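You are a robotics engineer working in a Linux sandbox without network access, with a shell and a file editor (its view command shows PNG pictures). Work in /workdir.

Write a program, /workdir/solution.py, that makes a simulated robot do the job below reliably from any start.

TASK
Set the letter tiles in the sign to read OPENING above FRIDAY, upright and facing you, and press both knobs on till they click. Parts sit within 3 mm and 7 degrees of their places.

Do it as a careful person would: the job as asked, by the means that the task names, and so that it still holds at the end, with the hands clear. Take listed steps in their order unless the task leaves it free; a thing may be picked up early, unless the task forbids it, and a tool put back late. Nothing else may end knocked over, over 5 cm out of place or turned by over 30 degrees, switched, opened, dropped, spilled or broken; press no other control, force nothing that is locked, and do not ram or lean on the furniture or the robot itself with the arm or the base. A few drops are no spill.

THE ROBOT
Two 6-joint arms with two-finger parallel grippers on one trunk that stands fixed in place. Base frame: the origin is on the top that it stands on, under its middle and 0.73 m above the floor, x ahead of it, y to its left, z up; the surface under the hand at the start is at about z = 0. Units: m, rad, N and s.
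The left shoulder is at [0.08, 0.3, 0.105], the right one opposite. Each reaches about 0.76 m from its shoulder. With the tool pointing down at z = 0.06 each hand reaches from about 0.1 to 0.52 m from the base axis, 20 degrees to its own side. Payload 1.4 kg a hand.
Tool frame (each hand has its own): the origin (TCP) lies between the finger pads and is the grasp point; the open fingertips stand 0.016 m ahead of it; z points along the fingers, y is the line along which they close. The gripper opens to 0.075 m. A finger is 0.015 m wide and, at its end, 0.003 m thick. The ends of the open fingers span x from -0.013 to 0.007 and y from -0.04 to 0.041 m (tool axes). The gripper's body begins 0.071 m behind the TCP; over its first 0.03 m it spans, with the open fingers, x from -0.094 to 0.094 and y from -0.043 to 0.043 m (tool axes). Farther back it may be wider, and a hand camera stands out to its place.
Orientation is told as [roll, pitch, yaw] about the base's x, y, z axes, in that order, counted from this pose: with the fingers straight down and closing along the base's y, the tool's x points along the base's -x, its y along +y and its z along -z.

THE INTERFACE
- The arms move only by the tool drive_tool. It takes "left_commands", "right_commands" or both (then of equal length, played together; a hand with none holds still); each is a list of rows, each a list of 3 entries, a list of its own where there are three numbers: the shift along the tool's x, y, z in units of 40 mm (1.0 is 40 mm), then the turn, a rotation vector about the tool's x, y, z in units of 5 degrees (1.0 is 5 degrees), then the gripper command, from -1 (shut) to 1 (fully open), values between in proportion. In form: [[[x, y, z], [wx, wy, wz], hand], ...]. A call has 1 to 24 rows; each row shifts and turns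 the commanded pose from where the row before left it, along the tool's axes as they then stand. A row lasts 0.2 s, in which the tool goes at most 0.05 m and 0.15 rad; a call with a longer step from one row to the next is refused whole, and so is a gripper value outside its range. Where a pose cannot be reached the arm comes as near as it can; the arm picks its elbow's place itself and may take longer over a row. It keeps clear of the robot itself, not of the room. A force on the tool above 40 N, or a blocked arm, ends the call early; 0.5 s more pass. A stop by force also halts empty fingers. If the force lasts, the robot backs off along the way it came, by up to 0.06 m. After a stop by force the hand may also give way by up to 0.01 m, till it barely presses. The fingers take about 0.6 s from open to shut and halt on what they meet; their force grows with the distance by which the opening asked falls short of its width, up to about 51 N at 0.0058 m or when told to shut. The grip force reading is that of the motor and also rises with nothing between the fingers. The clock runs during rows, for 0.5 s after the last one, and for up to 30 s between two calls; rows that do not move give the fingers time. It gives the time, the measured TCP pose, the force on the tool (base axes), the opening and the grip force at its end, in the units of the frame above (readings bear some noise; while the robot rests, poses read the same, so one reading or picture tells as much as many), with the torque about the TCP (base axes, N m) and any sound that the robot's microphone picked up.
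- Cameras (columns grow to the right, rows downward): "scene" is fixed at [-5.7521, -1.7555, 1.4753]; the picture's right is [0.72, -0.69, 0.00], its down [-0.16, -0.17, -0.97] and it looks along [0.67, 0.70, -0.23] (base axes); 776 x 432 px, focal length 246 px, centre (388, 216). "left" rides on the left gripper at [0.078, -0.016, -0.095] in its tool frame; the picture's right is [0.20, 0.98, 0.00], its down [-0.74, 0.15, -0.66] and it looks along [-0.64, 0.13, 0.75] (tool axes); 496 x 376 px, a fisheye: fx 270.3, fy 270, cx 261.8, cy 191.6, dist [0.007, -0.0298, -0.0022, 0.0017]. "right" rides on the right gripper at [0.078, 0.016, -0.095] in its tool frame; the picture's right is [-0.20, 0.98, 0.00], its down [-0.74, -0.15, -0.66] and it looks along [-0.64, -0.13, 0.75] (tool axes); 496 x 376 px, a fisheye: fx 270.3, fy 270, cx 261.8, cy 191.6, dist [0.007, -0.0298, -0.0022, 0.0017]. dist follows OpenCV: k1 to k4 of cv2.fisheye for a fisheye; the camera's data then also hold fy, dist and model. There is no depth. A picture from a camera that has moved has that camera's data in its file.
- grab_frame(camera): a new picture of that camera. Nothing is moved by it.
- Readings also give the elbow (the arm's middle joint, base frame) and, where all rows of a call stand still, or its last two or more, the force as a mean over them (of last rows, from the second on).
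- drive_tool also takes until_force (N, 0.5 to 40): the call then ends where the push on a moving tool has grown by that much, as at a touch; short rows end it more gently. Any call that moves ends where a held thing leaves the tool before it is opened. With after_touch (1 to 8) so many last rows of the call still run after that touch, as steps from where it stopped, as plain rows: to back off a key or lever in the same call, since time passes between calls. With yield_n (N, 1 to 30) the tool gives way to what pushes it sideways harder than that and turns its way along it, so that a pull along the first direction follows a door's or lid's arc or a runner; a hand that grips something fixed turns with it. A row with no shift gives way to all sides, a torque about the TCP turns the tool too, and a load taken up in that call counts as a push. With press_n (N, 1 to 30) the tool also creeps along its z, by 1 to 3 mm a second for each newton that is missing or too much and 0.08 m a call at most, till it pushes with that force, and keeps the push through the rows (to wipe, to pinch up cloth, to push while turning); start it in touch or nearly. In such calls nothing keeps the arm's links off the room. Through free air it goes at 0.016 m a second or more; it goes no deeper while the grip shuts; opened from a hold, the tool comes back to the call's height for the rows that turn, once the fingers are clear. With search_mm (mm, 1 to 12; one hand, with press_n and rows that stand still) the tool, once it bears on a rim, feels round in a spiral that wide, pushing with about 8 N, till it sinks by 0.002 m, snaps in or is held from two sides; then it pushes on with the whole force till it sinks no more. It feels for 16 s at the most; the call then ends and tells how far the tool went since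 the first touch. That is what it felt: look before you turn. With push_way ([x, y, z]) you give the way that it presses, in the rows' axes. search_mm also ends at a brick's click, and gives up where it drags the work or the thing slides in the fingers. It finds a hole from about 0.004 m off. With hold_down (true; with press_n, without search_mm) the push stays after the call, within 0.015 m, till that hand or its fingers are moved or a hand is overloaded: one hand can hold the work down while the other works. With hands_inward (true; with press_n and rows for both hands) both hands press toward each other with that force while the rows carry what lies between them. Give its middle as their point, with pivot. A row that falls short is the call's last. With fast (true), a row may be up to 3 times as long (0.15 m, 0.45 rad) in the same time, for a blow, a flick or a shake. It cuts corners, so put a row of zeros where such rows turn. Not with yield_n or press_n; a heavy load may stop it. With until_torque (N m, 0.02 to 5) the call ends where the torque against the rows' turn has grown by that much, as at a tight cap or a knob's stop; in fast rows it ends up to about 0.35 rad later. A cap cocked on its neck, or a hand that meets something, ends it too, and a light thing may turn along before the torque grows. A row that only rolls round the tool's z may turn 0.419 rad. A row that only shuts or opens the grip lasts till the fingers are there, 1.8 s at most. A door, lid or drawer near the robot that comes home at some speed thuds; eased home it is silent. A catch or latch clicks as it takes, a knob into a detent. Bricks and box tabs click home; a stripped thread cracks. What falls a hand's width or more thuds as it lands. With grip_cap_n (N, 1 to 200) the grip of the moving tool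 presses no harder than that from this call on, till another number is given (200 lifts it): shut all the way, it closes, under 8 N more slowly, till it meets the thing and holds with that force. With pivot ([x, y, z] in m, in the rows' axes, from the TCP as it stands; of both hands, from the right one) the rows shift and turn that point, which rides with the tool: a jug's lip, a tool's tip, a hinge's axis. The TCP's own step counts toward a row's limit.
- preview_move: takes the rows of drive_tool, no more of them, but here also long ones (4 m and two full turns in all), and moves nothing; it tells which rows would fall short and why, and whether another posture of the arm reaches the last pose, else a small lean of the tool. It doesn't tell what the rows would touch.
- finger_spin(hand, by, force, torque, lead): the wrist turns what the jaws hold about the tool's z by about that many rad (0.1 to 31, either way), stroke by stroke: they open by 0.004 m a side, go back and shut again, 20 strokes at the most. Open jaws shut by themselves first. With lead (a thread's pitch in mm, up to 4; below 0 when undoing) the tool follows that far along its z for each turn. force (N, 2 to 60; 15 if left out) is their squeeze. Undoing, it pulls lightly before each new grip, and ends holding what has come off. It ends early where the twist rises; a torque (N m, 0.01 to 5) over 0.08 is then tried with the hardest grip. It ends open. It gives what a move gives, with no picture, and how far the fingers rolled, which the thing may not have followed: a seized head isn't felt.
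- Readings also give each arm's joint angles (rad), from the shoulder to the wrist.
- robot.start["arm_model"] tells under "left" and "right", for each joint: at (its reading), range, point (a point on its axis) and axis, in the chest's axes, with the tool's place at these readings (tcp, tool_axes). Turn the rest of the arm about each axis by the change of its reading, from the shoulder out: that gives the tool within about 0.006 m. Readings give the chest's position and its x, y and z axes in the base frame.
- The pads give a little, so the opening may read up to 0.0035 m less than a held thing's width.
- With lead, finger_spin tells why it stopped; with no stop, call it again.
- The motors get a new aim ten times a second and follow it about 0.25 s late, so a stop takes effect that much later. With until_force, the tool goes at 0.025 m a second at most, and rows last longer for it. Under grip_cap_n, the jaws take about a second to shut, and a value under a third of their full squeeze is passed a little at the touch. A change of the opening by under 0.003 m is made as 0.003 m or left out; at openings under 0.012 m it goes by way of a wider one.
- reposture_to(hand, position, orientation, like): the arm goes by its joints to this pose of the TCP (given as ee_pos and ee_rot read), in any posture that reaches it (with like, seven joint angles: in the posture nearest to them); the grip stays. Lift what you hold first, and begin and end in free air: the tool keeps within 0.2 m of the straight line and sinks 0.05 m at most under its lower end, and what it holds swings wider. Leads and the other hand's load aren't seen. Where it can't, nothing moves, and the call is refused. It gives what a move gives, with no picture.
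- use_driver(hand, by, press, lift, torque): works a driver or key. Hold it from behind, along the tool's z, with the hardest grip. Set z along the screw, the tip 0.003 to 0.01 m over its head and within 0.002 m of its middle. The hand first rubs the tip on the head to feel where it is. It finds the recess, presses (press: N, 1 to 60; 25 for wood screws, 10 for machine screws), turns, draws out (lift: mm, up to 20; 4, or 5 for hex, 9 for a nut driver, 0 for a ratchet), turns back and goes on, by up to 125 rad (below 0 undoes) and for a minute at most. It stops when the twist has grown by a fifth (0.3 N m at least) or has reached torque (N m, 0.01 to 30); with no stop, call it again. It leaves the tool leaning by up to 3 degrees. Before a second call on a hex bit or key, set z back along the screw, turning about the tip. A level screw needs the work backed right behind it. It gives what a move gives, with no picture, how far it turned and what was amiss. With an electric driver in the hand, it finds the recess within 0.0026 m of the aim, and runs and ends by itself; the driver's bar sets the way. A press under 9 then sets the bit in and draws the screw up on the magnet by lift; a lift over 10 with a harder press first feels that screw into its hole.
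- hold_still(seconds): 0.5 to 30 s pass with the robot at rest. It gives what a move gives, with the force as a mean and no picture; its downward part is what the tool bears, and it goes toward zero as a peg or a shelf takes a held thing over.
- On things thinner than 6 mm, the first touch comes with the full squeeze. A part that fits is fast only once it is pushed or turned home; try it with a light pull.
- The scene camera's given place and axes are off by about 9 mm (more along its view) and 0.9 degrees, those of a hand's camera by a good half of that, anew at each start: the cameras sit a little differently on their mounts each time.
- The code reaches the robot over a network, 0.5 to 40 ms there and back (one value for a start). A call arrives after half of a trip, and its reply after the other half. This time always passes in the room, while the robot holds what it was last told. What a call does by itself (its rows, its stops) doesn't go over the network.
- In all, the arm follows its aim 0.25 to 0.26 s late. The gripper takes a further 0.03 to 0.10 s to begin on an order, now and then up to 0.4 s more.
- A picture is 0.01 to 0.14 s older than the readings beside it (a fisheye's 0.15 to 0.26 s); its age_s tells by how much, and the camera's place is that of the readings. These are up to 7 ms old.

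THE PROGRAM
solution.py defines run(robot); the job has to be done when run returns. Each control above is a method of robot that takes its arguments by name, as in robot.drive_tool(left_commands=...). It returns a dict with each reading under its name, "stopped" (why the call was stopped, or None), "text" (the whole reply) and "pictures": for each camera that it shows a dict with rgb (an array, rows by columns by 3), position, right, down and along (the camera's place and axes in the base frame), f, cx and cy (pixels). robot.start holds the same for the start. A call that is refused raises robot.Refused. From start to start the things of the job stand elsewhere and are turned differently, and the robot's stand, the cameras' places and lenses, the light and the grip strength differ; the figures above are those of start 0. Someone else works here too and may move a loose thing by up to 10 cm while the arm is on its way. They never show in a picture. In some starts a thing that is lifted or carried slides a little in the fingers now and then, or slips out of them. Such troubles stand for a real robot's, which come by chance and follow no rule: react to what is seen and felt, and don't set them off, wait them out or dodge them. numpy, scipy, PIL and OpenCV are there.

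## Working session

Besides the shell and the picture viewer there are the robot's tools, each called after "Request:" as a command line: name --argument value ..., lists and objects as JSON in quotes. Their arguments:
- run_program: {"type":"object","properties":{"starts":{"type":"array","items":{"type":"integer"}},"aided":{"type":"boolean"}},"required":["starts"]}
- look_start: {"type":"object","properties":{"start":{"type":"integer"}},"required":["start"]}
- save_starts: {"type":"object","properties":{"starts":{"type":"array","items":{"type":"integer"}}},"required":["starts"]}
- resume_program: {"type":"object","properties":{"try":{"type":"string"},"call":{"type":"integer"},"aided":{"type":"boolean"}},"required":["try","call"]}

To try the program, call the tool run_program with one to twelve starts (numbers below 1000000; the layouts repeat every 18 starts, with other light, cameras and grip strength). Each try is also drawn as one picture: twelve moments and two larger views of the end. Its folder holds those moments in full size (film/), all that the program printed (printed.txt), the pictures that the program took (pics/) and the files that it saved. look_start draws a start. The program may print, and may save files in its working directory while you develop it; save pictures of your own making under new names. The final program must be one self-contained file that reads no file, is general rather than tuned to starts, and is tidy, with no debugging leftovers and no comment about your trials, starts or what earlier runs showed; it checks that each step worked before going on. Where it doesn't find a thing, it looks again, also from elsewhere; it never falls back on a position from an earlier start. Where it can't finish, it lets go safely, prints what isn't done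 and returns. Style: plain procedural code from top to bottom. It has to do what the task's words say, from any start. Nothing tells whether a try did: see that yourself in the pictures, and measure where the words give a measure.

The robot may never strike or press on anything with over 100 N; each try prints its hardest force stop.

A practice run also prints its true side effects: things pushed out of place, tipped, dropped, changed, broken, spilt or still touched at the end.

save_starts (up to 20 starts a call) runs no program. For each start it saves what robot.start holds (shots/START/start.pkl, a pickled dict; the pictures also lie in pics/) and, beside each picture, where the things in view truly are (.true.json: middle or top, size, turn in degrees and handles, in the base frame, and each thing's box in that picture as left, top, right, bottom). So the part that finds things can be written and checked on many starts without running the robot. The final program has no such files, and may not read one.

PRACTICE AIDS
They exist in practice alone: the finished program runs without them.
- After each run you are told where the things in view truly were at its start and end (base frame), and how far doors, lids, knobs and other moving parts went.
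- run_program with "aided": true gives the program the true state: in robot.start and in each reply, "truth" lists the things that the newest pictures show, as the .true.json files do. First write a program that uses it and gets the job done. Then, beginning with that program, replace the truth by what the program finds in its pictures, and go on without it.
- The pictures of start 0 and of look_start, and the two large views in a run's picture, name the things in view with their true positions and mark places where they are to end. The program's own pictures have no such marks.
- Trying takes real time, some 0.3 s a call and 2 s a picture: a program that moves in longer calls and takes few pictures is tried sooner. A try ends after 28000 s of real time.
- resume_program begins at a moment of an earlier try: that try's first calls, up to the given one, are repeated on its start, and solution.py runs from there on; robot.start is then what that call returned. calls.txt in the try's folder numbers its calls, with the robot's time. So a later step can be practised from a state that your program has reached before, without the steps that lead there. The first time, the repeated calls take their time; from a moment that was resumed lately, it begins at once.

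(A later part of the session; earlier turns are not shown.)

```bash
cd /workdir; cat src/p4_filter.py src/p5_find.py src/p6_room.py
```

```text
# ---------------------------------------------------------------- where arms and fixtures truly are

# For each arm: offsets of the joints, their sag and their play, the foot's pose, the hand's pose on the wrist,
# and a rest that changes from posture to posture.
OFFSET, SAG, PLAY, FOOT, FLANGE, REST = (slice(6 * k, 6 * k + 6) for k in range(6))
ARM_SPREAD = np.r_[[1.2 * DEG] + [2 * DEG] * 5, np.array([0, 1, 1, 3, 3, 0]) * DEG, [0.15 * DEG] * 6,
                   [0.6 * DEG] * 3, [8 * MM] * 3, [1 * DEG] * 3, [2 * MM] * 3, [0.4 * DEG] * 3, [1.8 * MM] * 3]
USUAL_PLAY = np.array([0.3, 0, 0, 0.1, 0.2, 0.2]) * DEG
FRICTION = np.array([0.5, 1.05, 1.05, 0.85, 0.7, 0.75]) * DEG
ARM_AT = {"left": 0, "right": 36}
FIXTURE_AT = {name: slice(72 + 3 * k, 75 + 3 * k) for k, name in enumerate(FIXTURES)}


def reset_filter():
    W.state = np.zeros(72 + 3 * len(FIXTURES))
    W.cov = np.diag(np.r_[ARM_SPREAD, ARM_SPREAD, np.zeros(3 * len(FIXTURES))] ** 2)
    W.posture = {hand: np.zeros(6) for hand in SIDE}


def arm_state(hand, state=None):
    return (W.state if state is None else state)[ARM_AT[hand]:ARM_AT[hand] + 36]


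def levers(hand, q, point=(-0.04, 0, -0.09)):
    """The lever that a weight at this point of the tool has on each joint; by default it is the hand's own."""
    joints, tool = chain(hand, q)
    arms = carry(tool, point) - np.array(joints)
    outward = rz(-SIDE[hand] * q[0])
    return np.r_[0, arms[:3] @ outward[:, 0], arms[3] @ outward[:, 1] * SIDE[hand], 0]


def joint_error(hand, q, lag, errors):
    """True less read joint angles; lag is the command's lead over the reading."""
    return errors[OFFSET] + errors[SAG] * levers(hand, q) * 4 - (USUAL_PLAY + errors[PLAY]) * np.clip(lag / FRICTION, -1, 1)


def true_pose(hand, q, lag=np.zeros(6), state=None):
    errors = arm_state(hand, state)
    tool = forward(hand, q + joint_error(hand, q, lag, errors))
    return exp6(errors[FOOT]) @ tool @ exp6(errors[FLANGE] + errors[REST])


def joints_for(hand, T):
    """The readings at which the tool truly has pose T; None where it is out of reach."""
    errors = arm_state(hand)
    q = inverse(hand, inv(exp6(errors[FOOT])) @ T @ inv(exp6(errors[FLANGE] + errors[REST])))
    return None if q is None else q - joint_error(hand, q - errors[OFFSET], np.zeros(6), errors)


def fixture_pose(name, state=None):
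    x, y, yaw = (W.state if state is None else state)[FIXTURE_AT[name]]
    return frame(rz(yaw), (x, y, 0))


def camera_pose(pic, state=None):
    return true_pose(pic.hand, pic.q, pic.lag, state) @ W.mount[pic.hand]


def age_rest(pic):
    """The unexplained rest of an arm's error is forgotten as the arm moves."""
    keep = 0.8 * math.exp(-norm(pic.q - W.posture[pic.hand]) / (25 * DEG))
    W.posture[pic.hand] = pic.q
    rest = ARM_AT[pic.hand] + np.arange(36)[REST]
    W.state[rest] *= keep
    W.cov[rest] *= keep
    W.cov[:, rest] *= keep
    W.cov[rest, rest] += (1 - keep ** 2) * ARM_SPREAD[REST] ** 2


def place_fixture(name, place, doubt):
    """Start afresh with a fixture's x, y and yaw."""
    at = FIXTURE_AT[name]
    W.state[at], W.cov[at], W.cov[:, at] = place, 0, 0
    W.cov[at, at] = np.diag([doubt, doubt, doubt / 0.2]) ** 2
    W.found.add(name)


def sensitivity(pic, pose_of):
    """A thing's expected pose in the camera, and how that changes with the filter's state."""
    M = inv(camera_pose(pic)) @ pose_of(W.state)
    J = np.zeros((6, len(W.state)))
    for k in np.r_[ARM_AT[pic.hand]:ARM_AT[pic.hand] + 36, 72:len(W.state)]:
        state = W.state.copy()
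        state[k] += 1e-5
        J[:, k] = log6(inv(camera_pose(pic, state) @ M) @ pose_of(state)) / 1e-5
    return M, J


def reach_for(solids, M, cov):
    """How many pixels a thing's edges may be off."""
    ends = np.concatenate([part.points for part in solids])
    pixels = project(carry(M, ends))
    ends, pixels = ends[in_view(pixels, -60)], pixels[in_view(pixels, -60)]
    if not len(ends):
        return 0
    values, vectors = np.linalg.eigh(cov)
    moves = [norm(project(carry(M @ exp6(v), ends)) - pixels) for v in (vectors * np.sqrt(values.clip(0, None))).T]
    return 2 + 1.3 * np.median(norm(np.transpose(moves)))


def scenery(pic, without=()):
    """All known things as (solids, pose in the camera), but for those named."""
    view = inv(camera_pose(pic))
    things = [(pic.gripper, inv(W.mount[pic.hand]))]
    things += [(FIXTURES[name], view @ fixture_pose(name)) for name in sorted(W.found) if name not in without]
    for part in W.parts:
        if not any(part is other for other in without) and part.where in ("seated", "loose", pic.hand):
            things.append((part.shape, inv(W.mount[pic.hand]) @ part.pose if part.where == pic.hand else view @ pose_of(part)))
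    return things


def pose_of(part):
    """Where a seated or loose part is."""
    return seat_pose(part.seat) @ part.pose if part.where == "seated" else part.pose


def seat_pose(seat):
    return fixture_pose(seat.fixture) @ shift(*seat.place)


def sight_fixture(pic, name, solids=None, least=0.45):
    """Fit a fixture to the picture and let the filter learn from it. Gives the fit; None where it isn't seen."""
    solids = solids or FIXTURES[name]
    M, J = sensitivity(pic, lambda state: fixture_pose(name, state))
    cov = J @ W.cov @ J.T
    reach = reach_for(solids, M, cov)
    if not reach:
        return None
    seen = fit(pic, solids, M, cov + spread(0.15, 0.5), scenery(pic, [name]), reach)
    if seen.count < 40:
        return None
    seen.agrees = seen.good > least and seen.strain < 40
    if seen.agrees:
        gain = W.cov @ J.T
        W.state = W.state + gain @ seen.pull
        W.cov = W.cov - gain @ np.linalg.solve(np.eye(6) + seen.info @ (cov + spread(0.15, 0.5)), seen.info) @ gain.T
        W.cov = (W.cov + W.cov.T) / 2
    return seen


# ---------------------------------------------------------------- finding things

CELL = 10 * MM
GRID_X, GRID_Y = np.arange(-0.05, 0.85, CELL), np.arange(-0.95, 0.95, CELL)
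LEVELS = np.array([0, 12, 30, 50, 70, 95, 130, 170, 210, 250]) * MM
GRID = np.stack(np.meshgrid(LEVELS, GRID_X, GRID_Y, indexing="ij"), -1)[..., [1, 2, 0]]
PIXELS = np.stack(np.meshgrid(np.arange(0.0, SIZE[0]), np.arange(0.0, SIZE[1])), -1)
RAYS = rays_of(PIXELS)
ALIKE = np.eye(8, dtype=np.float32)
ALIKE[[BASE, BASE, CREAM, BROWN], [INK, BROWN, INK, INK]] = 0.6


def calibrate_mount(hand, pics):
    """Where the camera truly sits on the gripper, from the outline of the fingers."""
    side = SIDE[hand]
    axes = np.array([[-side * 0.2025, 0.739, -0.643], [-0.9792, -side * 0.153, side * 0.133], [0, 0.656, 0.754]])
    given = frame(rot(rotvec(axes)), (0.078, -side * 0.016, -0.095))
    lever = np.stack([log6(given @ exp6(1e-5 * axis) @ inv(given)) / 1e-5 for axis in np.eye(6)], 1)
    M, cov = inv(given), lever @ spread(0.5, np.array([4, 4, 10])) @ lever.T
    for wide in (True, False):
        group = [pic for pic in pics if pic.hand == hand and (pic.opening > 0.05) == wide]
        group = sorted(group, key=lambda pic: -pic.chance[70:250, 80:400, TABLE].mean())[:3]
        mean = Record(chance=np.mean([pic.chance for pic in group], 0), root=np.mean([pic.root for pic in group], 0))
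        fingers = finger_shapes(np.mean([pic.opening for pic in group]))
        trials = [fit(mean, fingers, M, cov, reach=16 if wide else 5, start=lever[:, 5] * along)
                  for along in ((0, -0.015, 0.015) if wide else (0,))]
        best = max(trials, key=lambda seen: seen.good)
        M, cov = best.M, np.linalg.inv(np.linalg.inv(cov) + best.info)
    W.mount[hand] = inv(M)
    return best.good


def mask_of(things, grow):
    """The pixels that these things cover, grown by some pixels."""
    covered = cast(RAYS[1::3, 1::3].reshape(-1, 3), things)[2].reshape(RAYS[1::3, 1::3].shape[:2]) >= 0
    covered = cv2.resize(covered.astype(np.uint8), SIZE, interpolation=cv2.INTER_NEAREST)
    return cv2.dilate(covered, cv2.getStructuringElement(cv2.MORPH_ELLIPSE, (2 * grow + 1,) * 2)) > 0


def vote_volume(pics):
    """For each material and each cell over the table: how well the pictures agree that it is there."""
    total, views = np.zeros(GRID.shape[:3] + (8,), np.float32), np.zeros(GRID.shape[:3], np.float32)
    for pic in pics:
        points = carry(inv(camera_pose(pic)), GRID).reshape(-1, len(GRID_Y), 3)
        pixels = project(points)
        free = np.float32(~mask_of(scenery(pic)[:1], 5) & in_view(PIXELS))
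        weight = (sample(free, pixels) * in_view(pixels) * np.minimum(1, (0.4 / norm(points)) ** 3)).reshape(views.shape)
        total += sample(cv2.blur(pic.chance, (5, 5)), pixels).reshape(total.shape) * weight[..., None]
        views += weight
    share = total @ ALIKE.T / (views[..., None] + 1e-6)
    return np.moveaxis((share - 0.4) * (views / (views + 0.1))[..., None], -1, 0)


def likely_places(volume, solids, count):
    """The x, y and yaw at which a thing best explains the volume."""
    ends = np.concatenate([part.points for part in solids])
    eye = np.array([-0.25, 0, 0.35])
    shadow = eye[:2] + (ends[:, :2] - eye[:2]) * (eye[2] / (eye[2] - np.minimum(ends[:, 2:], 0.15)))
    low, high = shadow.min(0) - 0.04, shadow.max(0) + (0, 0.04)
    rays = unit(np.array([(x, y, 0) for x in np.linspace(low[0], high[0], 24) for y in np.linspace(low[1], high[1], 28)]) - eye)
    depth, material, index = cast(rays, [(solids, shift(*-eye))])
    points = eye + rays * np.minimum(depth, -eye[2] / rays[:, 2])[:, None]
    around = (points[:, 0] < 0) & (np.abs(points[:, 1]) < ends[:, 1].max() + 0.04)
    points, material = points[(index == 0) | around], material[(index == 0) | around]
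    weights = 1 / np.sqrt(np.bincount(material)[material])
    levels = np.abs(points[:, 2:] - LEVELS).argmin(1)
    padded, yaws = np.pad(volume, ((0, 0), (0, 0), (45, 45), (45, 45))), np.arange(-50, 51, 5) * DEG
    score = np.zeros((len(yaws), len(GRID_X), len(GRID_Y)), np.float32)
    for k, yaw in enumerate(yaws):
        cells = np.round(points @ rz(yaw).T / CELL).astype(int) + 45
        for (i, j, _), level, kind, weight in zip(cells, levels, material, weights / weights.sum()):
            score[k] += weight * padded[kind, level, i:i + len(GRID_X), j:j + len(GRID_Y)]
    peaks = np.argwhere((score == maximum_filter(score, (7, 7, 7))) & (score > 0.02))
    peaks = sorted(peaks, key=lambda at: -score[tuple(at)])[:count]
    return [np.array([GRID_X[i], GRID_Y[j], yaws[k]]) for k, i, j in peaks]


def with_tiles(name):
    """A fixture's shape; a holder's with all its slots filled."""
    slots = sum(HOLDER_ROWS.get(name, []), [])
    return FIXTURES[name] + [solid(part.points / MM + slot, part.material) for slot in slots for part in TILE]


def showing(pics, name):
    """The pictures that show a fixture, the fullest view first."""
    def fullness(pic):
        points = carry(inv(camera_pose(pic)) @ fixture_pose(name), np.concatenate([part.points for part in FIXTURES[name][:2]]))
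        return in_view(project(points)).mean() ** 2 / norm(points).mean()
    return sorted((pic for pic in pics if fullness(pic) > 0.3), key=fullness, reverse=True)


def find_fixture(name, pics, volume):
    """Try the likeliest places of a fixture on the pictures, and keep the one that fits them best."""
    solids = with_tiles(name)
    before, best = (W.state.copy(), W.cov.copy()), (0, None, None)
    for place in likely_places(volume, solids, 4):
        W.state, W.cov = before[0].copy(), before[1].copy()
        if any(norm(place[:2] - fixture_pose(other)[:2, 3]) < 0.1 for other in W.found - {name}):
            continue
        place_fixture(name, place, 0.015)
        fits = []
        for pic in showing(pics, name)[:4]:
            age_rest(pic)
            fits.append(sight_fixture(pic, name, solids, 0.3))
        merit = sum(seen.good * seen.agrees for seen in fits if seen) / max(2, len(fits))
        best = max(best, (merit, W.state, W.cov), key=lambda trial: trial[0])
        if merit > 0.7:
            break
    W.merit[name] = best[0]
    if best[0] > 0.25:
        W.state, W.cov = best[1:]
    else:
        W.state, W.cov = before
        W.found.discard(name)


# ---------------------------------------------------------------- keeping clear

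def finger_balls():
    """One finger as balls (x, y, z, radius), its inner face at y = 0."""
    depths = [16, -4.5, -36.3, -57]
    balls = []
    for z in (14.5, 11, 7, 3, -2, -7, -13, -20, -28, -38, -50):
        far, near, inner, outer = (np.interp(-z, np.negative(depths), v) for v in
                                   ([-5.5, -24.3, -55.2, -70], [5.9, 4.1, 5.3, 9], [0, 0.6, 3.2, 1], [2.6, 6.9, 18.3, 31]))
        r = (outer - inner) / 2
        balls += [(x, inner + r, z, r) for x in np.linspace(far + r, near - r, 2 + int((near - far) / max(8, 2 * r)))]
    return np.array(balls) * MM


FINGER_BALLS = finger_balls()
BODY_BALLS = np.array([(x, y, -83, 18) for x in (-78, -55, -32, -10) for y in (-31, -10, 10, 31)]
                      + [(-44, 0, z, 33) for z in (-115, -140)] + [(84, 0, -102, 9), (50, 0, -118, 12)]) * MM
TILE_BALLS = np.array([(0, y, z, 4.5) for y in (-18.5, -9, 0, 9, 18.5) for z in (3.5, 12, 22, 33, 44, 54, 62.5)]) * MM
KNOB_BALLS = np.array([(0, 0, 0, 12.5), (0, 0, -16, 10.5)]) * MM


def block(T, xs, ys, zs):
    """An obstacle: a box given in millimetres in frame T, as its pose and half sizes."""
    spans = np.array([xs, ys, zs]) * MM
    return T @ shift(*spans.mean(1)), np.ptp(spans, axis=1) / 2


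def fixture_blocks(name):
    T = fixture_pose(name)
    if name == "drawing":
        return [block(T @ shift(-0.096, 0, 0) @ frame(ry(34.8 * DEG)), (0, 60), (-212, 212), (0, 323))]
    blocks = [block(T, *np.transpose([part.points.min(0), part.points.max(0)]) / MM) for part in FIXTURES[name][:2]]
    if name == "sign":
        blocks += [block(T, (x - 8.5, x + 8.5), (y - 8.5, y + 8.5), (12, z + 12)) for x, y, z in POSTS]
    for row in SIGN_ROWS if name == "sign" else HOLDER_ROWS.get(name, []):
        x, _, z = row[0]
        wall = SIGN_WALL if name == "sign" else HOLDER_WALL
        blocks.append(block(T, (x - 9.5, x + 9.5), (row[-1][1] - 27, row[0][1] + 27), (z, z + wall)))
    return blocks


def part_block(part, pose):
    return block(pose, *((-4.5, 4.5), (-22, 22), (0, 66)) if part.shape is TILE else ((-11, 11), (-11, 11), (-24, 12)))


def as_room(blocks):
    poses, halves = (np.array(v) for v in zip(*blocks))
    return Record(middles=poses[:, :3, 3], axes=poses[:, :3, :3], halves=halves)


def table_blocks(without=()):
    """What stands on the table: the robot's trunk and feet, the fixtures and the parts."""
    blocks = [block(np.eye(4), (-140, -20), (-60, 60), (0, 700))]
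    blocks += [block(shift(*foot(hand)), (-45, 45), (-45, 45), (0, 160)) for hand in SIDE]
    for name in sorted(W.found):
        blocks += fixture_blocks(name)
    return blocks + [part_block(part, pose_of(part)) for part in W.parts
                     if part.where in ("seated", "loose") and not any(part is other for other in without)]


def obstacles(hand, without=(), more=()):
    """All that a hand must not touch: the table, what stands on it, and the other arm."""
    blocks = [block(np.eye(4), (-2000, 2000), (-2000, 2000), (-100, 0))] + table_blocks(without) + list(more)
    joints, tool = chain(OTHER[hand], W.q[OTHER[hand]])
    for a, b in zip(joints, joints[1:]):
        z = unit(b - a)
        x = unit(np.cross((0.01, 1, 0), z))
        blocks.append(block(frame(np.transpose([x, np.cross(z, x), z]), a), (-55, 55), (-55, 55), (-50, norm(b - a) / MM + 50)))
    return as_room(blocks + [block(tool, (-130, 110), (-80, 80), (-200, 25))])


def clearance(room, points):
    """How far each point is from the nearest obstacle."""
    off = np.abs((points[None] - room.middles[:, None]) @ room.axes) - room.halves[:, None]
    return norm(off.clip(0, None)).min(0)


def hand_balls(hand, opening):
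    fingers = [FINGER_BALLS * (1, k, 1, 1) + (0, k * opening / 2, 0, 0) for k in (-1, 1)]
    return np.concatenate(fingers + [BODY_BALLS, [(0.084, -SIDE[hand] * 0.016, -0.102, 0.021)]])


def part_balls(part, pose):
    balls = TILE_BALLS if part.shape is TILE else KNOB_BALLS
    return np.c_[carry(pose, balls[:, :3]), balls[:, 3]]


def gap(room, T, balls):
    """The least distance from some balls, given in frame T, to the obstacles."""
    points = carry(T, balls[:, :3])
    middle = points.mean(0)
    off = np.abs(np.einsum("mk,mkj->mj", middle - room.middles, room.axes)) - room.halves
    near = norm(off.clip(0, None)) < (norm(points - middle) + balls[:, 3]).max() + 0.04
    if not near.any():
        return 0.04
    off = np.abs((points[None] - room.middles[near, None]) @ room.axes[near]) - room.halves[near, None]
    return min(0.04, (norm(off.clip(0, None)) + off.max(-1).clip(None, 0) - balls[:, 3]).min())


def arm_gap(room, hand, q, balls):
    """The least distance from the arm and all it carries to the obstacles and to its own upper arm."""
    (shoulder, elbow, bend, wrist), tool = chain(hand, q)
    outboard = np.cross(rz(-SIDE[hand] * q[0])[:, 1], unit(bend - wrist))
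    links = np.array([(*point, 0.048) for point in (wrist, bend, (bend + elbow) / 2, elbow)]
                     + [(*(wrist + 0.054 * outboard), 0.044), (*(bend + 0.04 * outboard), 0.044)])
    points, way = carry(tool, balls[:, :3]) - shoulder, unit(elbow - shoulder)
    own = (norm(points - np.outer((points @ way).clip(0, UPPER), way)) - balls[:, 3]).min() - 0.045
    return min(own, gap(room, np.eye(4), links), gap(room, true_pose(hand, q), balls))


def column(hand, T, pivot, axis, heights, slack=3 * DEG):
    """Tool poses straight above T, each leaning about the axis through the pivot as little as the arm's reach asks.

    The list ends where the reach does.
    """
    toward = np.cross(axis, UP) @ (foot(hand) - pivot)
    poses, lean = [], 0.0
    for height in heights:
        while lean < 42 * DEG:
            pose = shift(*(pivot + height * UP)) @ frame(rot(axis * math.copysign(lean, toward))) @ shift(*-pivot) @ T
            if spare(joints_for(hand, pose)) > slack:
                poses.append(pose)
                break
            lean += 2 * DEG
        else:
            break
    return poses
```

```bash
cd /workdir; cat src/p7_move.py
```

```text
# ---------------------------------------------------------------- moving

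SHUT = 0.0
RAISED = np.array([-10, 90, 82, 90]) * DEG  # joints 2 to 5 of an arm that travels

# By how many degrees each joint trails its command: through friction, through friction under load, through the
# weight of the hand and that of a knob (each for a lever of 0.1 m), and otherwise.
TRAIL = np.array([[0.4, 0, 0, 0, 0], [0.33, 0.29, 0, -0.15, 0], [0.72, 0.07, 0, -0.1, 0],
                  [0.65, 0.28, 0, -0.9, 0], [0.59, 0.6, 0, 0.8, 0], [0.62, 0, 0, 0, 0]])
TRAIL_SPREAD = np.array([[0.1, 0, 0, 0, 0.12], [0.2, 0.08, 0.06, 0.08, 0.2], [0.25, 0.05, 0.06, 0.08, 0.22],
                         [0.12, 0.12, 0.3, 0.45, 0.2], [0.1, 0.2, 0.45, 0.45, 0.12], [0.1, 0, 0, 0, 0.18]])


def take_reply(reply):
    W.reply = reply
    W.clicks += "snap" in str(reply.get("heard"))
    for hand in SIDE:
        W.q[hand] = np.delete(reply[hand + "_joint angles"], 2)
        W.opening[hand] = reply[hand + "_opening"]


def lag_of(hand):
    return W.command[hand] - W.q[hand]


def joints_now(hand):
    """The joint angles beyond their play."""
    return W.q[hand] - (USUAL_PLAY + arm_state(hand)[PLAY]) * np.clip(lag_of(hand) / FRICTION, -1, 1)


def tool_now(hand):
    return true_pose(hand, W.q[hand], lag_of(hand))


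def held(hand):
    return next((part for part in W.parts if part.where == hand), None)


def play(commands, **options):
    """Send lists of joint commands, one for each moving hand. Gives why it stopped early, or None."""
    length = max(len(rows) for rows in commands.values())
    for first in range(0, length, 24):
        arguments = {}
        for hand, targets in commands.items():
            rows = []
            for k in range(first, min(first + 24, length)):
                q = targets[min(k, len(targets) - 1)]
                step = log6(inv(forward(hand, W.command[hand])) @ forward(hand, q))
                rows.append([(step[3:] / 0.04).tolist(), (step[:3] / (5 * DEG)).tolist(), W.grip[hand] / 0.0375 - 1])
                W.command[hand] = q
            arguments[hand + "_commands"] = rows
        take_reply(W.robot.drive_tool(**arguments, **options))
        reason = W.reply["stopped"] or next((line for line in W.reply["text"].splitlines()
                                             if "out of reach" in line or "leant on" in line and not W.leaning), None)
        W.leaning = "leant on" in W.reply["text"]
        if reason:
            for hand in commands:
                W.command[hand] = W.q[hand].copy()
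                W.adrift.add(hand)
            return reason
    return None


def steps_between(hand, a, b, move, turn):
    middle = forward(hand, (a + b) / 2)
    halves = [log6(inv(middle) @ forward(hand, q)) for q in (a, b)]
    return max(1, math.ceil(max(sum(norm(v[3:]) for v in halves) / move, sum(norm(v[:3]) for v in halves) / turn,
                                np.abs(b - a).max() / turn / 1.5)))


def trail_terms(hand, q, way):
    """What makes each joint trail its command when it moves this way, in the order of the columns of TRAIL."""
    part, own = held(hand), levers(hand, q) / 0.1
    weight = 0 if part is None else 1 if part.shape is KNOB else 0.3
    return np.stack([way, way * np.abs(own), own, weight * levers(hand, q, (0, 0, 0)) / 0.1, np.ones(6)], 1)


def lead_for(hand, q, way):
    """How far each command has to be ahead of its joint to move it this way."""
    return (trail_terms(hand, q, way) * W.trail[hand]).sum(1) * DEG + way * (USUAL_PLAY + arm_state(hand)[PLAY])


def learn_trail(hand, step):
    """After a step through free air, the commands' lead over the readings shows how the joints trail."""
    terms = trail_terms(hand, W.q[hand], np.sign(step))
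    for j in np.flatnonzero(np.abs(step) > 0.1 * DEG):
        cov = W.trail_cov[hand][j] + np.diag(0.15 * TRAIL_SPREAD[j]) ** 2
        gain = cov @ terms[j] / (terms[j] @ cov @ terms[j] + 0.27 ** 2)
        W.trail[hand][j] += gain * np.clip(lag_of(hand)[j] / DEG - terms[j] @ W.trail[hand][j], -2, 2)
        W.trail_cov[hand][j] = cov - np.outer(gain, terms[j] @ cov)


def commands_through(hand, goals, pace):
    """Commands that lead each joint by what it trails, so that the arm itself passes through the goals."""
    q = joints_now(hand)
    lead, command, commands = W.command[hand] - q, W.command[hand], []
    for k, goal in enumerate(goals):
        way = np.sign(goal - q) * (np.abs(goal - q) > 0.07 * DEG)
        goal, needed = np.where(way, goal, q), lead_for(hand, goal, way)
        if k == 0 and np.abs(goal - q).max() < 4 * DEG:
            needed += way * np.clip(way * (lead - needed), 0, 0.8 * DEG)
        band = [lead_for(hand, goal, np.full(6, sign * 1.2)) for sign in (-1, 1)]
        lead = np.where(way, needed, np.clip(lead, *band))
        count = steps_between(hand, q, goal, pace, pace * 3.3)
        shares = np.arange(1, count + 1) / count
        if count > 3:
            shares = np.r_[0.4 / count, shares]
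        if k == len(goals) - 1:
            shares = np.r_[shares[:-1], 1 - np.array([0.7] if count == 1 else [0.45, 0.12]) / count, 1]
        first_lead = np.where(way, lead + lead_for(hand, q, way) - lead_for(hand, goal, way), lead)
        for share in shares:
            target = np.clip((q + first_lead) * (1 - share) + (goal + lead) * share, LOWEST + 0.002, HIGHEST - 0.002)
            parts = steps_between(hand, command, target, 0.046, 0.135)
            commands += [command + (target - command) * (j + 1) / parts for j in range(parts)]
            command = target
        q = goal
    return commands


def move(hand, goals, pace=0.014, free=True):
    """Take the arm through joint goals at so many metres a row, and let it come to rest; free tells that it touches nothing."""
    step = goals[-1] - ([joints_now(hand)] + goals)[-2]
    commands = commands_through(hand, goals, pace)
    reason = play({hand: commands + commands[-1:]})
    part = held(hand)
    if part and (W.opening[hand] < 3 * MM or "left the tool" in str(reason)):
        lose(part)
        raise Trouble(f"{part.name} slipped out of the {hand} hand")
    if reason:
        raise Trouble(f"the {hand} arm was stopped: {reason}")
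    note("   move", (goals[-1] - joints_now(hand)) / DEG, lag_of(hand) / DEG, step / DEG)
    if free and norm(W.reply[hand + "_wrist_force"]) < 9:
        learn_trail(hand, step)


def correction(hand, load, goal, slack):
    """Joint angles that bring a frame on the tool to its goal by as few joints as will do, since each lands a little off."""
    def error(q):
        return log6(inv(goal) @ true_pose(hand, q, lag) @ load) / slack

    lag, best = lag_of(hand), (math.inf, None)
    way, now = lag - lead_for(hand, W.q[hand], np.zeros(6)), error(W.q[hand])
    J = np.transpose([(error(W.q[hand] + 1e-4 * axis) - now) / 1e-4 for axis in np.eye(6)])
    for used in itertools.product((0, 1), repeat=6):
        step = np.linalg.lstsq(J * used, -now, rcond=1e-6)[0]
        scatter = norm(J.T) * used * np.where(step * way > 0, 0.1, 0.17) * DEG
        beyond = max(0, min(spare(W.q[hand]), 1.2 * DEG) - spare(W.q[hand] + step)) / (0.1 * DEG)
        best = min(best, (norm(now + J @ step) ** 2 + norm(scatter) ** 2 + beyond ** 2, step), key=lambda trial: trial[0])
    return joints_now(hand) + best[1]


def nudge(hand, load, goal, slack, free=True):
    move(hand, [correction(hand, load, goal, slack)], 0.008, free)


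def joints_or_trouble(hand, T):
    q = joints_for(hand, T)
    if spare(q) < -1.5 * DEG:
        raise Trouble(f"the {hand} arm does not reach")
    return q


def follow(hand, poses, pace=0.018, free=True):
    move(hand, [joints_or_trouble(hand, T) for T in poses], pace, free)


def set_grip(hand, opening, rows=3, **options):
    W.grip[hand] = opening
    play({hand: [W.command[hand]] * rows}, **options)


def load_balls(hand):
    """The hand and what it carries, as balls."""
    part = held(hand)
    balls = hand_balls(hand, max(W.grip[hand], W.opening[hand]))
    return np.concatenate([balls, part_balls(part, part.pose)]) if part else balls


def raised(q):
    return np.r_[q[0], RAISED, q[5]]


def route(hand, goal):
    """Joint goals that lead there clear of everything, with more room the farther they are from both ends."""
    room, balls, start = obstacles(hand), load_balls(hand), joints_now(hand)
    ends = [(forward(hand, q)[:3, 3], arm_gap(room, hand, q, balls)) for q in (start, goal)]

    def margin(goals, floor):
        worst = 1.0
        for a, b in zip([start] + goals, goals):
            count = steps_between(hand, a, b, 0.012, 0.1)
            for q in np.linspace(a, b, count + 1)[1:]:
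                need = min([0.02] + [clear + 0.12 * norm(forward(hand, q)[:3, 3] - at) for at, clear in ends])
                worst = min(worst, arm_gap(room, hand, q, balls) - need + 0.002)
                if worst <= floor:
                    return worst
        return worst

    ways = [[goal], [raised((start + goal) / 2), goal], [raised(start), goal], [raised(goal), goal],
            [raised(start), raised(goal), goal]]
    random, best = np.random.default_rng(1), (-1.0, None)
    for attempt in range(160):
        if attempt < len(ways):
            goals = ways[attempt]
        else:
            vias = [q + (raised(q) - q) * random.uniform(0.2, 1) + random.normal(size=6) * 9 * DEG for q in (start, goal)]
            goals = [vias[0], raised(vias[0]), raised(vias[1]), vias[1], goal] if attempt % 2 else vias + [goal]
            if min(spare(q) for q in goals[:-1]) < 2 * DEG:
                continue
        best = max(best, (margin(goals, best[0]), goals), key=lambda trial: trial[0])
        if best[0] >= 0:
            break
    if best[0] < -0.008:
        raise Trouble(f"no clear way for the {hand} arm")
    return best[1]


def resync(hand):
    """After an early stop, make sure that the arm's command is the one that is kept here."""
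    if hand in W.adrift:
        T = forward(hand, W.q[hand])
        R = T[:3, :3] @ DOWN
        angles = [math.atan2(R[2, 1], R[2, 2]), -math.asin(R[2, 0]), math.atan2(R[1, 0], R[0, 0])]
        try:
            reply = W.robot.reposture_to(hand=hand, position=T[:3, 3].tolist(), orientation=angles,
                                         like=np.insert(W.q[hand], 2, 0).tolist())
        except W.robot.Refused:
            return
        W.command[hand] = W.q[hand].copy()
        W.adrift.discard(hand)
        take_reply(reply)


def travel(hand, goal):
    """Go to these joint angles through free air."""
    resync(hand)
    move(hand, route(hand, goal), 0.03 if held(hand) else 0.04)


def withdraw(hand):
    """Rise straight out of whatever the hand is among."""
    resync(hand)
    T = tool_now(hand)
    if T[2, 3] < 0.18:
        across = unit(np.cross(UP, T[:3, 3] - foot(hand)))
        poses = column(hand, T, T[:3, 3], across, [0.015, 0.03, 0.045, 0.06], 0)
        if poses:
            follow(hand, poses)


def park(hand):
    """Take a hand out of the other's way."""
    home = np.r_[-15 * DEG, RAISED, 0]
    if W.q[hand][0] > 0 or np.abs(W.q[hand] - raised(W.q[hand])).max() > 25 * DEG:
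        travel(hand, home)


# ---------------------------------------------------------------- looking

def snap(hand):
    image = W.robot.grab_frame(camera=hand)["pictures"][hand]["rgb"]
    return Record(hand=hand, image=np.ascontiguousarray(image[::-1, ::-1, :3]), q=W.q[hand], lag=lag_of(hand),
                  opening=W.opening[hand], gripper=hand_shape(W.opening[hand]))


def look(hand, slides=True):
    """Take a picture, and learn from it where the hand is and how it holds what it carries."""
    pic = snap(hand)
    develop(pic)
    age_rest(pic)
    if held(hand):
        sight_held(pic, held(hand), slides)
    names = sorted(W.found & {"sign", "left", "right"}, key=lambda name: norm(fixture_pose(name)[:3, 3] - tool_now(hand)[:3, 3]))
    pic.fits = {name: sight_fixture(pic, name) for name in names if norm(fixture_pose(name)[:3, 3] - tool_now(hand)[:3, 3]) < 0.45}
    pic.camera = camera_pose(pic)
    return pic


def sees(pic, name):
    return bool(pic.fits.get(name)) and pic.fits[name].agrees


def about(point, cov):
    """The covariance of a pose that turns about this point and not about its origin."""
    lever = np.eye(6)
    lever[3:, :3] = np.cross(point, np.eye(3)).T
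    return lever @ cov @ lever.T


def sight_held(pic, part, slides):
    """Measure how a part sits in the fingers; it may have slid since it was gripped."""
    M, others = inv(W.mount[pic.hand]) @ part.gripped, scenery(pic, [part])
    grip = carry(inv(part.gripped), (0, 0, 0.011))
    across = np.abs(part.gripped[1, :3])
    shape = TILE + TILE_SHADE if part.shape is TILE and across[0] > 0.9 else part.shape
    turn, move = (0.4 + 0.4 * across, 0.3 + 0.6 * (1 - across)) if part.shape is TILE else (np.full(3, 3.0), 0.4 + 1.2 * (1 - across))
    seen = fit(pic, shape, M, about(grip, spread(turn, move)), others, 3)
    wide = fit(pic, shape, M, about(grip, spread(turn + 6 * across, move + 4 * (1 - across))), others, 12)
    slide = log6(inv(seen.M) @ wide.M)
    pic.held = seen
    pic.note = (seen.support, wide.support, slide[:3] / DEG, slide[3:] / MM)
    if slides and norm(slide[3:]) > 2 * MM and wide.support > seen.support + 0.04:
        seen = wide
        part.gripped = W.mount[pic.hand] @ seen.M
    part.pose = W.mount[pic.hand] @ seen.M


def sight_seated(pic, part, loose=0.0):
    """Measure how a tile stands in its slot."""
    seat = inv(pic.camera) @ seat_pose(part.seat)
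    cov = spread(np.array([0.5 + loose, 5, 1.5]), np.array([1, 1.2, 0.6 + loose]))
    leans = [-8 * DEG, 8 * DEG] if part.seat.fixture != "sign" else []
    facing = frame(rz(math.pi * (part.pose[0, 0] < 0)))
    trials = [fit(pic, TILE, seat @ facing, cov, scenery(pic, [part]), 5, np.array([0, lean, 0, 0, 0, 0])) for lean in [0] + leans]
    seen = max(trials, key=lambda trial: trial.good)
    if seen.good > 0.4:
        part.pose = inv(seat) @ seen.M
    return seen


def view_quality(hand, tool, points, normal, things):
    """How well the camera would show each of some points from this tool pose: 0 where hidden, 1 where well."""
    camera = tool @ W.mount[hand]
    at = carry(inv(camera), points)
    depth = cast(unit(at), [(things[0], inv(W.mount[hand]))] + [(solids, inv(camera) @ T) for solids, T in things[1:]])[0]
    facing = (unit(camera[:3, 3] - points) @ normal).clip(0, None)
    return in_view(project(at), 12) * (depth > norm(at) - 0.008) * np.minimum(1, facing * 0.33 / norm(at))


def world_things(opening, without=()):
    things = [hand_shape(opening)] + [(FIXTURES[name], fixture_pose(name)) for name in sorted(W.found)]
    return things + [(part.shape, pose_of(part)) for part in W.parts
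                     if part.where in ("seated", "loose") and not any(part is other for other in without)]


def best_view(points, normal, known, hands=SIDE, without=()):
    """The hand and joint angles that add most to what is known of these points, and what would be known then."""
    best, things = (0.0, None, None, known), world_things(0.075, without)
    target = np.average(points, 0, 1.01 - known)
    for hand in hands:
        room, balls = obstacles(hand), hand_balls(hand, 0.075)
        radial = math.atan2(*(target - foot(hand))[1::-1])
        for heading in radial + np.arange(-90, 91, 22.5) * DEG:
            for slant, off, distance in [(s * DEG, o * DEG, d) for s in (15, 35, 55) for o in (20, 38) for d in (0.2, 0.26, 0.34)]:
                eye = target - distance * (rz(heading) @ (math.sin(slant), 0, -math.cos(slant)))
                T = tool_pose(eye, heading, slant - off) @ shift(*-W.mount[hand][:3, 3])
                q = joints_for(hand, T)
                if spare(q) > 4 * DEG and arm_gap(room, hand, q, balls) > 0.025:
                    quality = np.maximum(known, view_quality(hand, T, points, normal, things))
                    best = max(best, (np.sum(quality - known), hand, q, quality), key=lambda trial: trial[0])
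    return best[1:]


def look_from(hand, q):
    park(OTHER[hand])
    W.grip[hand] = 0.075
    travel(hand, q)
    return look(hand)
```

```bash
cd /workdir; cat src/p7s_survey.py src/p7t_loose.py src/p8_plan.py
```

```text
# ---------------------------------------------------------------- the survey

def arc(first, last):
    return [(13.5 * math.cos(a * DEG), 36 + 15 * math.sin(a * DEG)) for a in range(first, last + 1, 15)]


# The letters as strokes, in millimetres from the middle of a tile's bottom.
STROKES = {
    "A": [[(-13, 21), (0, 51), (13, 21)], [(-8, 30), (8, 30)]],
    "D": [[(-11, 21.5), (-11, 50.5), (1, 50.5), (9, 46), (12, 36), (9, 26), (1, 21.5), (-11, 21.5)]],
    "E": [[(10, 50.5), (-10, 50.5), (-10, 21.5), (11, 21.5)], [(-10, 36), (9, 36)]],
    "F": [[(10, 50.5), (-9, 50.5), (-9, 21)], [(-9, 35), (9, 35)]],
    "G": [arc(45, 315) + [(12, 26), (12, 34), (4, 34)]],
    "I": [[(0, 21), (0, 51)]],
    "N": [[(-11, 21), (-11, 51), (11, 21), (11, 51)]],
    "O": [arc(0, 360)],
    "P": [[(-10, 21), (-10, 50.5), (4, 50.5), (10, 47), (11, 42), (10, 37), (4, 33.5), (-10, 33.5)]],
    "R": [[(-11, 21), (-11, 50.5), (4, 50.5), (10, 47), (10, 39), (4, 35), (-11, 35)], [(3, 35), (12, 21)]],
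    "S": [[(10, 45), (6, 50), (-4, 51), (-9, 47), (-9, 41), (-3, 37.5), (5, 35), (11, 31), (10, 24), (3, 21), (-6, 22), (-11, 27)]],
    "Y": [[(-12, 51), (0, 35), (12, 51)], [(0, 35), (0, 21)]],
}
LETTERS = sorted(STROKES)
FACE_POINTS = np.array([(-4.5, y, z) for y in (-16, 16) for z in (20, 52)]) * MM


def glyph(letter):
    canvas = np.zeros((42 * 8, 38 * 8), np.uint8)
    lines = [np.int32([((x + 19) * 8, (57 - z) * 8) for x, z in stroke]) for stroke in STROKES[letter]]
    cv2.polylines(canvas, lines, False, 255, 50)
    return cv2.GaussianBlur(cv2.resize(canvas, (38, 42), interpolation=cv2.INTER_AREA).astype(np.float32), (0, 0), 1)


GLYPHS = [glyph(letter) for letter in LETTERS]


def read_face(pic, M):
    """How much the face of a tile at pose M in the camera looks like each letter."""
    y, z = np.meshgrid(np.arange(21.5, -22, -1), np.arange(60.5, 11, -1))
    face = sample(pic.colour[..., 2].copy(), project(carry(M, np.stack([np.full(y.shape, -4.5), y, z], -1) * MM)))
    ink = cv2.dilate(cv2.GaussianBlur(face, (0, 0), 1), np.ones((1, 15))) - face
    return np.array([cv2.matchTemplate(ink, shape, cv2.TM_CCOEFF_NORMED).max() for shape in GLYPHS])


def inspect(name):
    """Look at the sign or a holder from the front, till each slot has been seen well, and read the tiles in it.

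    A tile that isn't in its slot counts as lost.
    """
    seats = [seat for seat in W.seats if seat.fixture == name]
    known, shown, fits = np.zeros((3, len(seats)))
    for _ in range(5):
        points, normal = np.concatenate([carry(seat_pose(seat), FACE_POINTS) for seat in seats]), -fixture_pose(name)[:3, 0]
        hand, q, _ = best_view(points, normal, np.repeat(np.where(known > 0.6, 1, known), 4), [h for h in SIDE if not held(h)])
        if hand is None or known.min() > 0.6:
            break
        pic = look_from(hand, q)
        if not sees(pic, name):
            place_fixture(name, W.state[FIXTURE_AT[name]].copy(), 0.015)
            if not sees(look(hand), name):
                continue
            pic = look(hand)
        quality = view_quality(hand, tool_now(hand), points, normal, world_things(0.075)).reshape(-1, 4).min(1)
        shown = np.maximum(shown, quality)
        for k, tile in enumerate(map(occupant, seats)):
            if tile and quality[k] > 0.15:
                fits[k] = max(fits[k], sight_seated(pic, tile, 1).good)
                scores = read_face(pic, inv(pic.camera) @ pose_of(tile))
                tile.votes = tile.votes + scores * quality[k] ** 2
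                tile.views += quality[k] ** 2
                quality[k] *= scores.max() > 0.65
        known = np.maximum(known, quality)
    note("inspected", name, known, shown, fits)
    for k, tile in enumerate(map(occupant, seats)):
        if tile and shown[k] > 0.4 and fits[k] < 0.4 and known[k] == 0:
            tile.pose, tile.where = pose_of(tile), "lost"
    W.doubted.discard(name)


def give_letters():
    """Decide which tile shows which letter; one that the words don't need stays where it is."""
    tiles = [part for part in W.parts if part.shape is TILE]
    needed = "".join(WORDS)
    scores = np.array([tile.votes / (tile.views + 1e-6) for tile in tiles])
    merit = (2 * scores - scores.max(1, keepdims=True))[:, [LETTERS.index(letter) for letter in needed]]
    for i, j in zip(*linear_sum_assignment(-merit)):
        if scores[i, LETTERS.index(needed[j])] > 0.4:
            tiles[i].letter, tiles[i].name = needed[j], "tile " + needed[j]


def sweep(radius, height, pitch, swings, opening):
    """Swing both arms over the table side by side, and take a picture with each at every stop."""
    pics = []
    for swing in np.array(swings) * DEG:
        commands = {}
        for hand in SIDE:
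            W.grip[hand] = opening
            q = inverse(hand, tool_pose(foot(hand) + rz(swing) @ (radius, 0, height), swing, pitch * DEG))
            commands[hand] = commands_through(hand, [q], 0.04)
            commands[hand] += commands[hand][-1:]
        play(commands)
        pics += [snap(hand) for hand in SIDE]
    return pics


def rise_from_start():
    """The hands begin just above the tiles: go straight up before anything else."""
    commands = {}
    for hand in SIDE:
        T = forward(hand, W.q[hand])
        across = unit(np.cross(UP, T[:3, 3] - foot(hand)))
        poses = column(hand, T, T[:3, 3], across, [0.015, 0.03, 0.045, 0.06], 2 * DEG)
        goals = [joints_for(hand, pose) for pose in poses] or [W.q[hand]]
        commands[hand] = commands_through(hand, goals + [raised(goals[-1])], 0.02)
    play(commands)
    for hand in SIDE:
        resync(hand)


def survey():
    """Find the sign, the holders and what stands behind them, and learn each arm's errors on the way."""
    pics = []
    for near, far in (((0.17, 0.185, 9), (0.26, 0.215, 16)), ((0.2, 0.24, 20), (0.3, 0.2, 16))):
        pics += sweep(*near, (70, 42, 14, -14, -42, -70), 0.015) + sweep(*far, (-66, -33, 0, 33, 66), 0.075)
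        W.palette = {hand: make_palette([pic.image for pic in pics if pic.hand == hand]) for hand in SIDE}
        for pic in pics:
            develop(pic)
        for hand in SIDE:
            calibrate_mount(hand, pics)
        W.found = set()
        reset_filter()
        find_fixture("sign", pics, vote_volume(pics))
        if "sign" in W.found:
            for pic in showing(pics, "sign"):
                age_rest(pic)
                sight_fixture(pic, "sign")
            for hand in SIDE:
                find_fixture(hand, pics, vote_volume([pic for pic in pics if pic.hand == hand]))
        if W.found >= {"sign", "left", "right"}:
            break
    else:
        raise Trouble("the sign or a holder was not found")
    for pic in pics:
        age_rest(pic)
        for name in ("sign", "left", "right"):
            sight_fixture(pic, name, with_tiles(name))
        pic.camera = camera_pose(pic)
    volume = vote_volume(pics)
    for name in ("drawing", "carton"):
        find_fixture(name, pics, volume)
    W.table = gaussian_filter(np.float32(volume[TABLE, 0] > 0.1), 2)
    return pics


# ---------------------------------------------------------------- loose parts

TABLE_POINTS = np.array([(x, y, 0.0) for x in np.arange(0.125, 0.58, 0.025) for y in np.arange(-0.775, 0.78, 0.025)
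                         if 0.11 < math.hypot(x - 0.06, abs(y) - 0.3) < 0.52])


def floor_at(point):
    """The height of the table, or of the sign's base, under a point."""
    local = carry(inv(fixture_pose("sign")), point)
    return 12 * MM * (abs(local[0]) < 0.05 and abs(local[1]) < 0.205)


def resting_poses(shape, point):
    """The ways in which a part may rest on a level surface, with its middle over this point."""
    at = shift(point[0], point[1], floor_at(point))
    turns = [at @ frame(rz(yaw)) for yaw in np.arange(8) * 45 * DEG]
    if shape is KNOB:
        return [T @ frame(ry(84 * DEG), (0.004, 0, BALL_RADIUS)) for T in turns] + [at @ shift(0, 0, COLLAR_END)]
    return [T @ frame(ry(90 * DEG) @ rz(flip), (-TILE_TALL / 2, 0, TILE_THICK / 2)) for T in turns[:4] for flip in (0, math.pi)]


def colours_of(part):
    return [BRASS] if part.shape is KNOB else [CREAM, INK, BROWN, WOOD]


def strays(pic, part):
    """Places where the picture shows a patch like this part that nothing known explains."""
    known = [thing for thing in scenery(pic, [part, "sign"])]
    known.append(([piece for piece in FIXTURES["sign"] if piece.material == BRASS], inv(pic.camera) @ fixture_pose("sign")))
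    areas = (100, 1300) if part.shape is KNOB else (500, 5000)
    mask = np.uint8((pic.chance[..., colours_of(part)].sum(-1) > 0.5) & in_view(PIXELS) & ~mask_of(known, 3))
    _, _, stats, middles = cv2.connectedComponentsWithStats(cv2.morphologyEx(mask, cv2.MORPH_OPEN, np.ones((4, 4))))
    eye, places = pic.camera[:3, 3], []
    for area, way in zip(stats[1:, 4], rays_of(middles[1:]) @ pic.camera[:3, :3].T):
        point = eye - way * (eye[2] - 0.012) / min(way[2], -0.01)
        point = eye + (point - eye) * (1 - floor_at(point) / (eye[2] - 0.012))
        distance = norm(point - eye)
        if distance < 0.5 and areas[0] < area * (distance / FOCAL[0] / MM) ** 2 < areas[1] and norm(TABLE_POINTS - point * (1, 1, 0)).min() < 0.08:
            places.append(point)
    return places


def fit_loose(pic, part, pose, turn, move, reach):
    """Fit a part that is thought to lie at this pose; turn and move are the doubts about and along the base's axes."""
    axes = np.kron(np.eye(2), pose[:3, :3])
    seen = fit(pic, part.shape, inv(pic.camera) @ pose, axes.T @ spread(np.array(turn), np.array(move)) @ axes,
               scenery(pic, [part]), reach)
    seen.pose = pic.camera @ seen.M
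    seen.merit = overlap(pic, part, seen.M) - 0.004 * seen.strain - 0.05 * (pose[2, 2] > 0.7)
    return seen


def overlap(pic, part, M):
    """How well a part at pose M in the camera covers the patch of its colour in the picture, from 0 to 1."""
    pixels = project(carry(M, np.concatenate([piece.points for piece in part.shape])))
    if not in_view(pixels).any():
        return 0.0
    margin = 0.35 * np.ptp(pixels, axis=0).max()
    (left, top), (right, bottom) = np.int32(np.clip([pixels.min(0) - margin, pixels.max(0) + margin], 0, SIZE))
    window = (slice(top, bottom, 1 + int(margin / 20)), slice(left, right, 1 + int(margin / 20)))
    rays, chance = RAYS[window].reshape(-1, 3), pic.chance[window].reshape(-1, 8)
    depth, material, _ = cast(rays, scenery(pic, [part]))
    inside, telling = cast(rays, [(part.shape, M)])[0] < depth, ~np.isin(material, colours_of(part))
    alike = chance[:, colours_of(part)].sum(1)
    shown = np.maximum(alike, chance[:, [CREAM, WOOD]].sum(1))
    share = np.sum(inside & telling) * window[0].step ** 2 / cv2.contourArea(cv2.convexHull(np.float32(pixels)))
    return shown[inside & telling].sum() / (np.sum(inside & telling) + alike[~inside & telling].sum() + 12) * min(1, share + 0.3) ** 0.5


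def sight_loose(pics, part, radius=0.16):
    """Find a part in some pictures, within a radius of where it last was. Tells whether it is there."""
    others = [other.pose[:3, 3] for other in W.parts if other.where == "loose" and other is not part and other.shape is part.shape]
    places = [(norm(point - pic.camera[:3, 3]), pic, point) for pic in pics for point in strays(pic, part)
              if norm(point - part.pose[:3, 3]) < radius and all(norm(point - other) > 0.025 for other in others)]
    starts = [(pic, pose) for _, pic, point in sorted(places, key=lambda place: place[0])[:8] for pose in resting_poses(part.shape, point)]
    starts += [(pic, part.pose) for pic in pics if part.where == "loose"]
    trials = [fit_loose(pic, part, pose, (2, 2, 25), (7, 7, 4), 8) for pic, pose in starts]
    best = max(trials, key=lambda seen: seen.merit + 0.2 * seen.good, default=None)
    note("loose", part.name, len(trials), *([best.merit, best.support, best.good, best.count, best.strain, best.pose[:3, 3] / MM, best.pose[:3, 2]] if best else []))
    if best is None or best.merit < 0.55 or best.good < 0.55:
        return False
    part.pose, part.where = best.pose, "loose"
    return True


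def search(part, pics=()):
    """Look over the table till a part is found, first about the place where it last was."""
    points = np.array([point + (floor_at(point) + 0.012) * UP for point in TABLE_POINTS])
    apart = norm(points[:, None] - points)
    chance = 0.02 + np.exp(-(norm(points - part.pose[:3, 3]) / 0.12) ** 2)
    chance *= clearance(as_room(table_blocks([part])), points) > 0.008
    known, looks = np.zeros(len(points)), 0
    for _ in range(40):
        if sight_loose(pics, part, math.inf):
            return
        for pic in pics:
            tool = pic.camera @ inv(W.mount[pic.hand])
            known = np.maximum(known, 2.5 * view_quality(pic.hand, tool, points, UP, world_things(pic.opening, [part]))).clip(0, 0.99)
        near = (apart[np.argmax((apart < 0.1) @ (chance * (1 - known)))] < 0.12) & (chance > 0)
        hand, q, quality = best_view(points[near], UP, known[near] ** 2 * 0.9, without=[part])
        worth = hand and looks < 12 and (np.sum(quality - known[near] ** 2 * 0.9) > 0.5)
        chance[near] *= 0.3 if worth else 0.01
        pics = [look_from(hand, q)] if worth else []
        looks += len(pics)
    raise Trouble(f"{part.name} is not found")


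def on_table(points):
    """How sure it is that there is table under each point and around it."""
    cells = np.round((points[:, :2] - (GRID_X[0], GRID_Y[0])) / CELL).astype(int)
    return W.table[cells[:, 0], cells[:, 1]]


# ---------------------------------------------------------------- planning the tiles' ways

PICK_OPENING = 25 * MM
GRIPS = [(way, lean) for way in (1, -1) for lean in (0, 10, 20, 30, 40)]


def make_seats():
    W.seats = [Record(fixture=name, place=np.array(slot) * MM, wall=wall * MM, name=f"{name} {r + 1}.{i + 1}")
               for name, rows, wall in [("sign", SIGN_ROWS, SIGN_WALL)] + [(h, HOLDER_ROWS[h], HOLDER_WALL) for h in SIDE]
               for r, row in enumerate(rows) for i, slot in enumerate(row)]
    for seat, letter in zip(W.seats, "".join(WORDS) + " " * 14):
        seat.letter = letter
    W.posts = [Record(fixture="sign", place=np.array(top) * MM + COLLAR_END * UP, name=f"the {side} post")
               for top, side in zip(POSTS, SIDE)]


def occupant(seat):
    return next((part for part in W.parts if part.where == "seated" and part.seat is seat), None)


def neighbours(seat):
    return [part for part in W.parts if part.where == "seated" and part.seat.fixture == seat.fixture
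            and 0 < norm(part.seat.place - seat.place) < 0.056]


def face_grip(way, lean):
    """The tool in a tile's frame, gripping its faces near the top and heading to its left (1) or right (-1)."""
    depth, lean = 25 * MM, lean * DEG
    aside = depth * (math.tan(lean) - math.tan(43 * DEG - lean)) / 2
    return tool_pose((0, way * aside, TILE_TALL - depth), way * math.pi / 2, lean) @ shift(0, 0, -0.016)


def seat_column(hand, S, grip, heights, slack=2 * DEG):
    return column(hand, S @ grip, S[:3, 3], S[:3, 1], heights, slack)


def tilt_between(A, B):
    return norm(rotvec(A[:3, :3].T @ B[:3, :3]))


def access_cost(hand, seat, grip):
    """How awkward it is to hold a tile in this slot by this grip, with all other slots filled; inf if it can't be."""
    key = (hand, seat.name, grip)
    if key not in W.costs:
        W.costs[key] = math.inf
        S, G = seat_pose(seat), face_grip(*grip)
        poses = seat_column(hand, S, G, [0, seat.wall + 0.008, 0.045, 0.078], 3 * DEG)
        tilts = [tilt_between(S @ G, T) / DEG for T in poses]
        if len(poses) >= 3 and tilts[0] < (1 if seat.fixture == "sign" else 7) and tilts[1] < (3 if seat.fixture == "sign" else 11):
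            tiles = [part for part in W.parts if part.shape is TILE and part.where == "seated"]
            others = [part_block(Record(shape=TILE), seat_pose(other)) for other in W.seats if other is not seat]
            room, balls = obstacles(hand, tiles, others), hand_balls(hand, PICK_OPENING)
            clear = min(arm_gap(room, hand, joints_for(hand, T), balls) for T in poses)
            if clear > 3 * MM:
                slack = spare(joints_for(hand, poses[1])) / DEG
                W.costs[key] = (0.03 * tilts[1] + 0.004 * tilts[-1] + 0.3 * (4 - len(poses)) + 0.02 * max(0, 10 - slack) + 0.05 * max(0, 7 - clear / MM)
                                + 0.00015 * (grip[1] - 12) ** 2)
    return W.costs[key]


def best_hop(source, target):
    """The cheapest way to carry a tile from one slot to another: cost, hand and grip."""
    return min(((1 + access_cost(hand, source, grip) + access_cost(hand, target, grip), hand, grip)
                for hand in SIDE for grip in GRIPS), key=lambda hop: hop[0])


def best_way(source, target, free):
    """The cheapest chain of slots from source to target over free ones: cost and the slots after the source."""
    ways, waiting = [(0.0, [source])], [seat for seat in free if seat is not target] + [target]
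    while True:
        trials = [(cost + hop_cost(way[-1], seat), way + [seat]) for cost, way in ways for seat in waiting]
        cost, way = min(trials, key=lambda trial: trial[0])
        if cost == math.inf or way[-1] is target:
            return cost, way[1:]
        ways.append((cost, way))
        waiting = [seat for seat in waiting if seat is not way[-1]]


def hop_cost(source, target):
    key = (source.name, target.name)
    if key not in W.costs:
        W.costs[key] = best_hop(source, target)[0]
    return W.costs[key]


def is_done(tile):
    return tile.where == "seated" and tile.seat.letter == tile.letter


def pairing(tiles, free):
    """The cheapest way for each tile to a free slot of its letter."""
    targets = [seat for seat in free if seat.fixture == "sign"]
    ways = [[best_way(tile.seat, seat, free) if seat.letter == tile.letter else (math.inf, []) for seat in targets]
            for tile in tiles]
    costs = np.array([[min(cost, 20) for cost, _ in row] for row in ways]).reshape(len(tiles), len(targets))
    return [(costs[i, j], tiles[i], ways[i][j][1]) for i, j in zip(*linear_sum_assignment(costs))]


def next_hop():
    """The tile to carry next and its next slot: the one whose move leaves the cheapest rest."""
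    tiles = [part for part in W.parts if part.shape is TILE and part.letter and part.where == "seated" and not is_done(part)]
    free = [seat for seat in W.seats if not occupant(seat)]
    best = (math.inf, None, None)
    for cost, tile, way in pairing(tiles, free):
        if cost < 20:
            rest = pairing([other for other in tiles if other is not tile], [s for s in free if s is not way[-1]] + [tile.seat])
            urge = 30 * (tile.seat.fixture == "sign") + 0.05 * cost + 0.05 * (way[-1].place[0] > 0)
            urge += best_hop(([tile.seat] + way)[-2], way[-1])[2][0] * way[-1].place[1]
            best = min(best, (cost + sum(trial[0] for trial in rest) - urge, tile, way[0]), key=lambda trial: trial[0])
    return best[1:]
```

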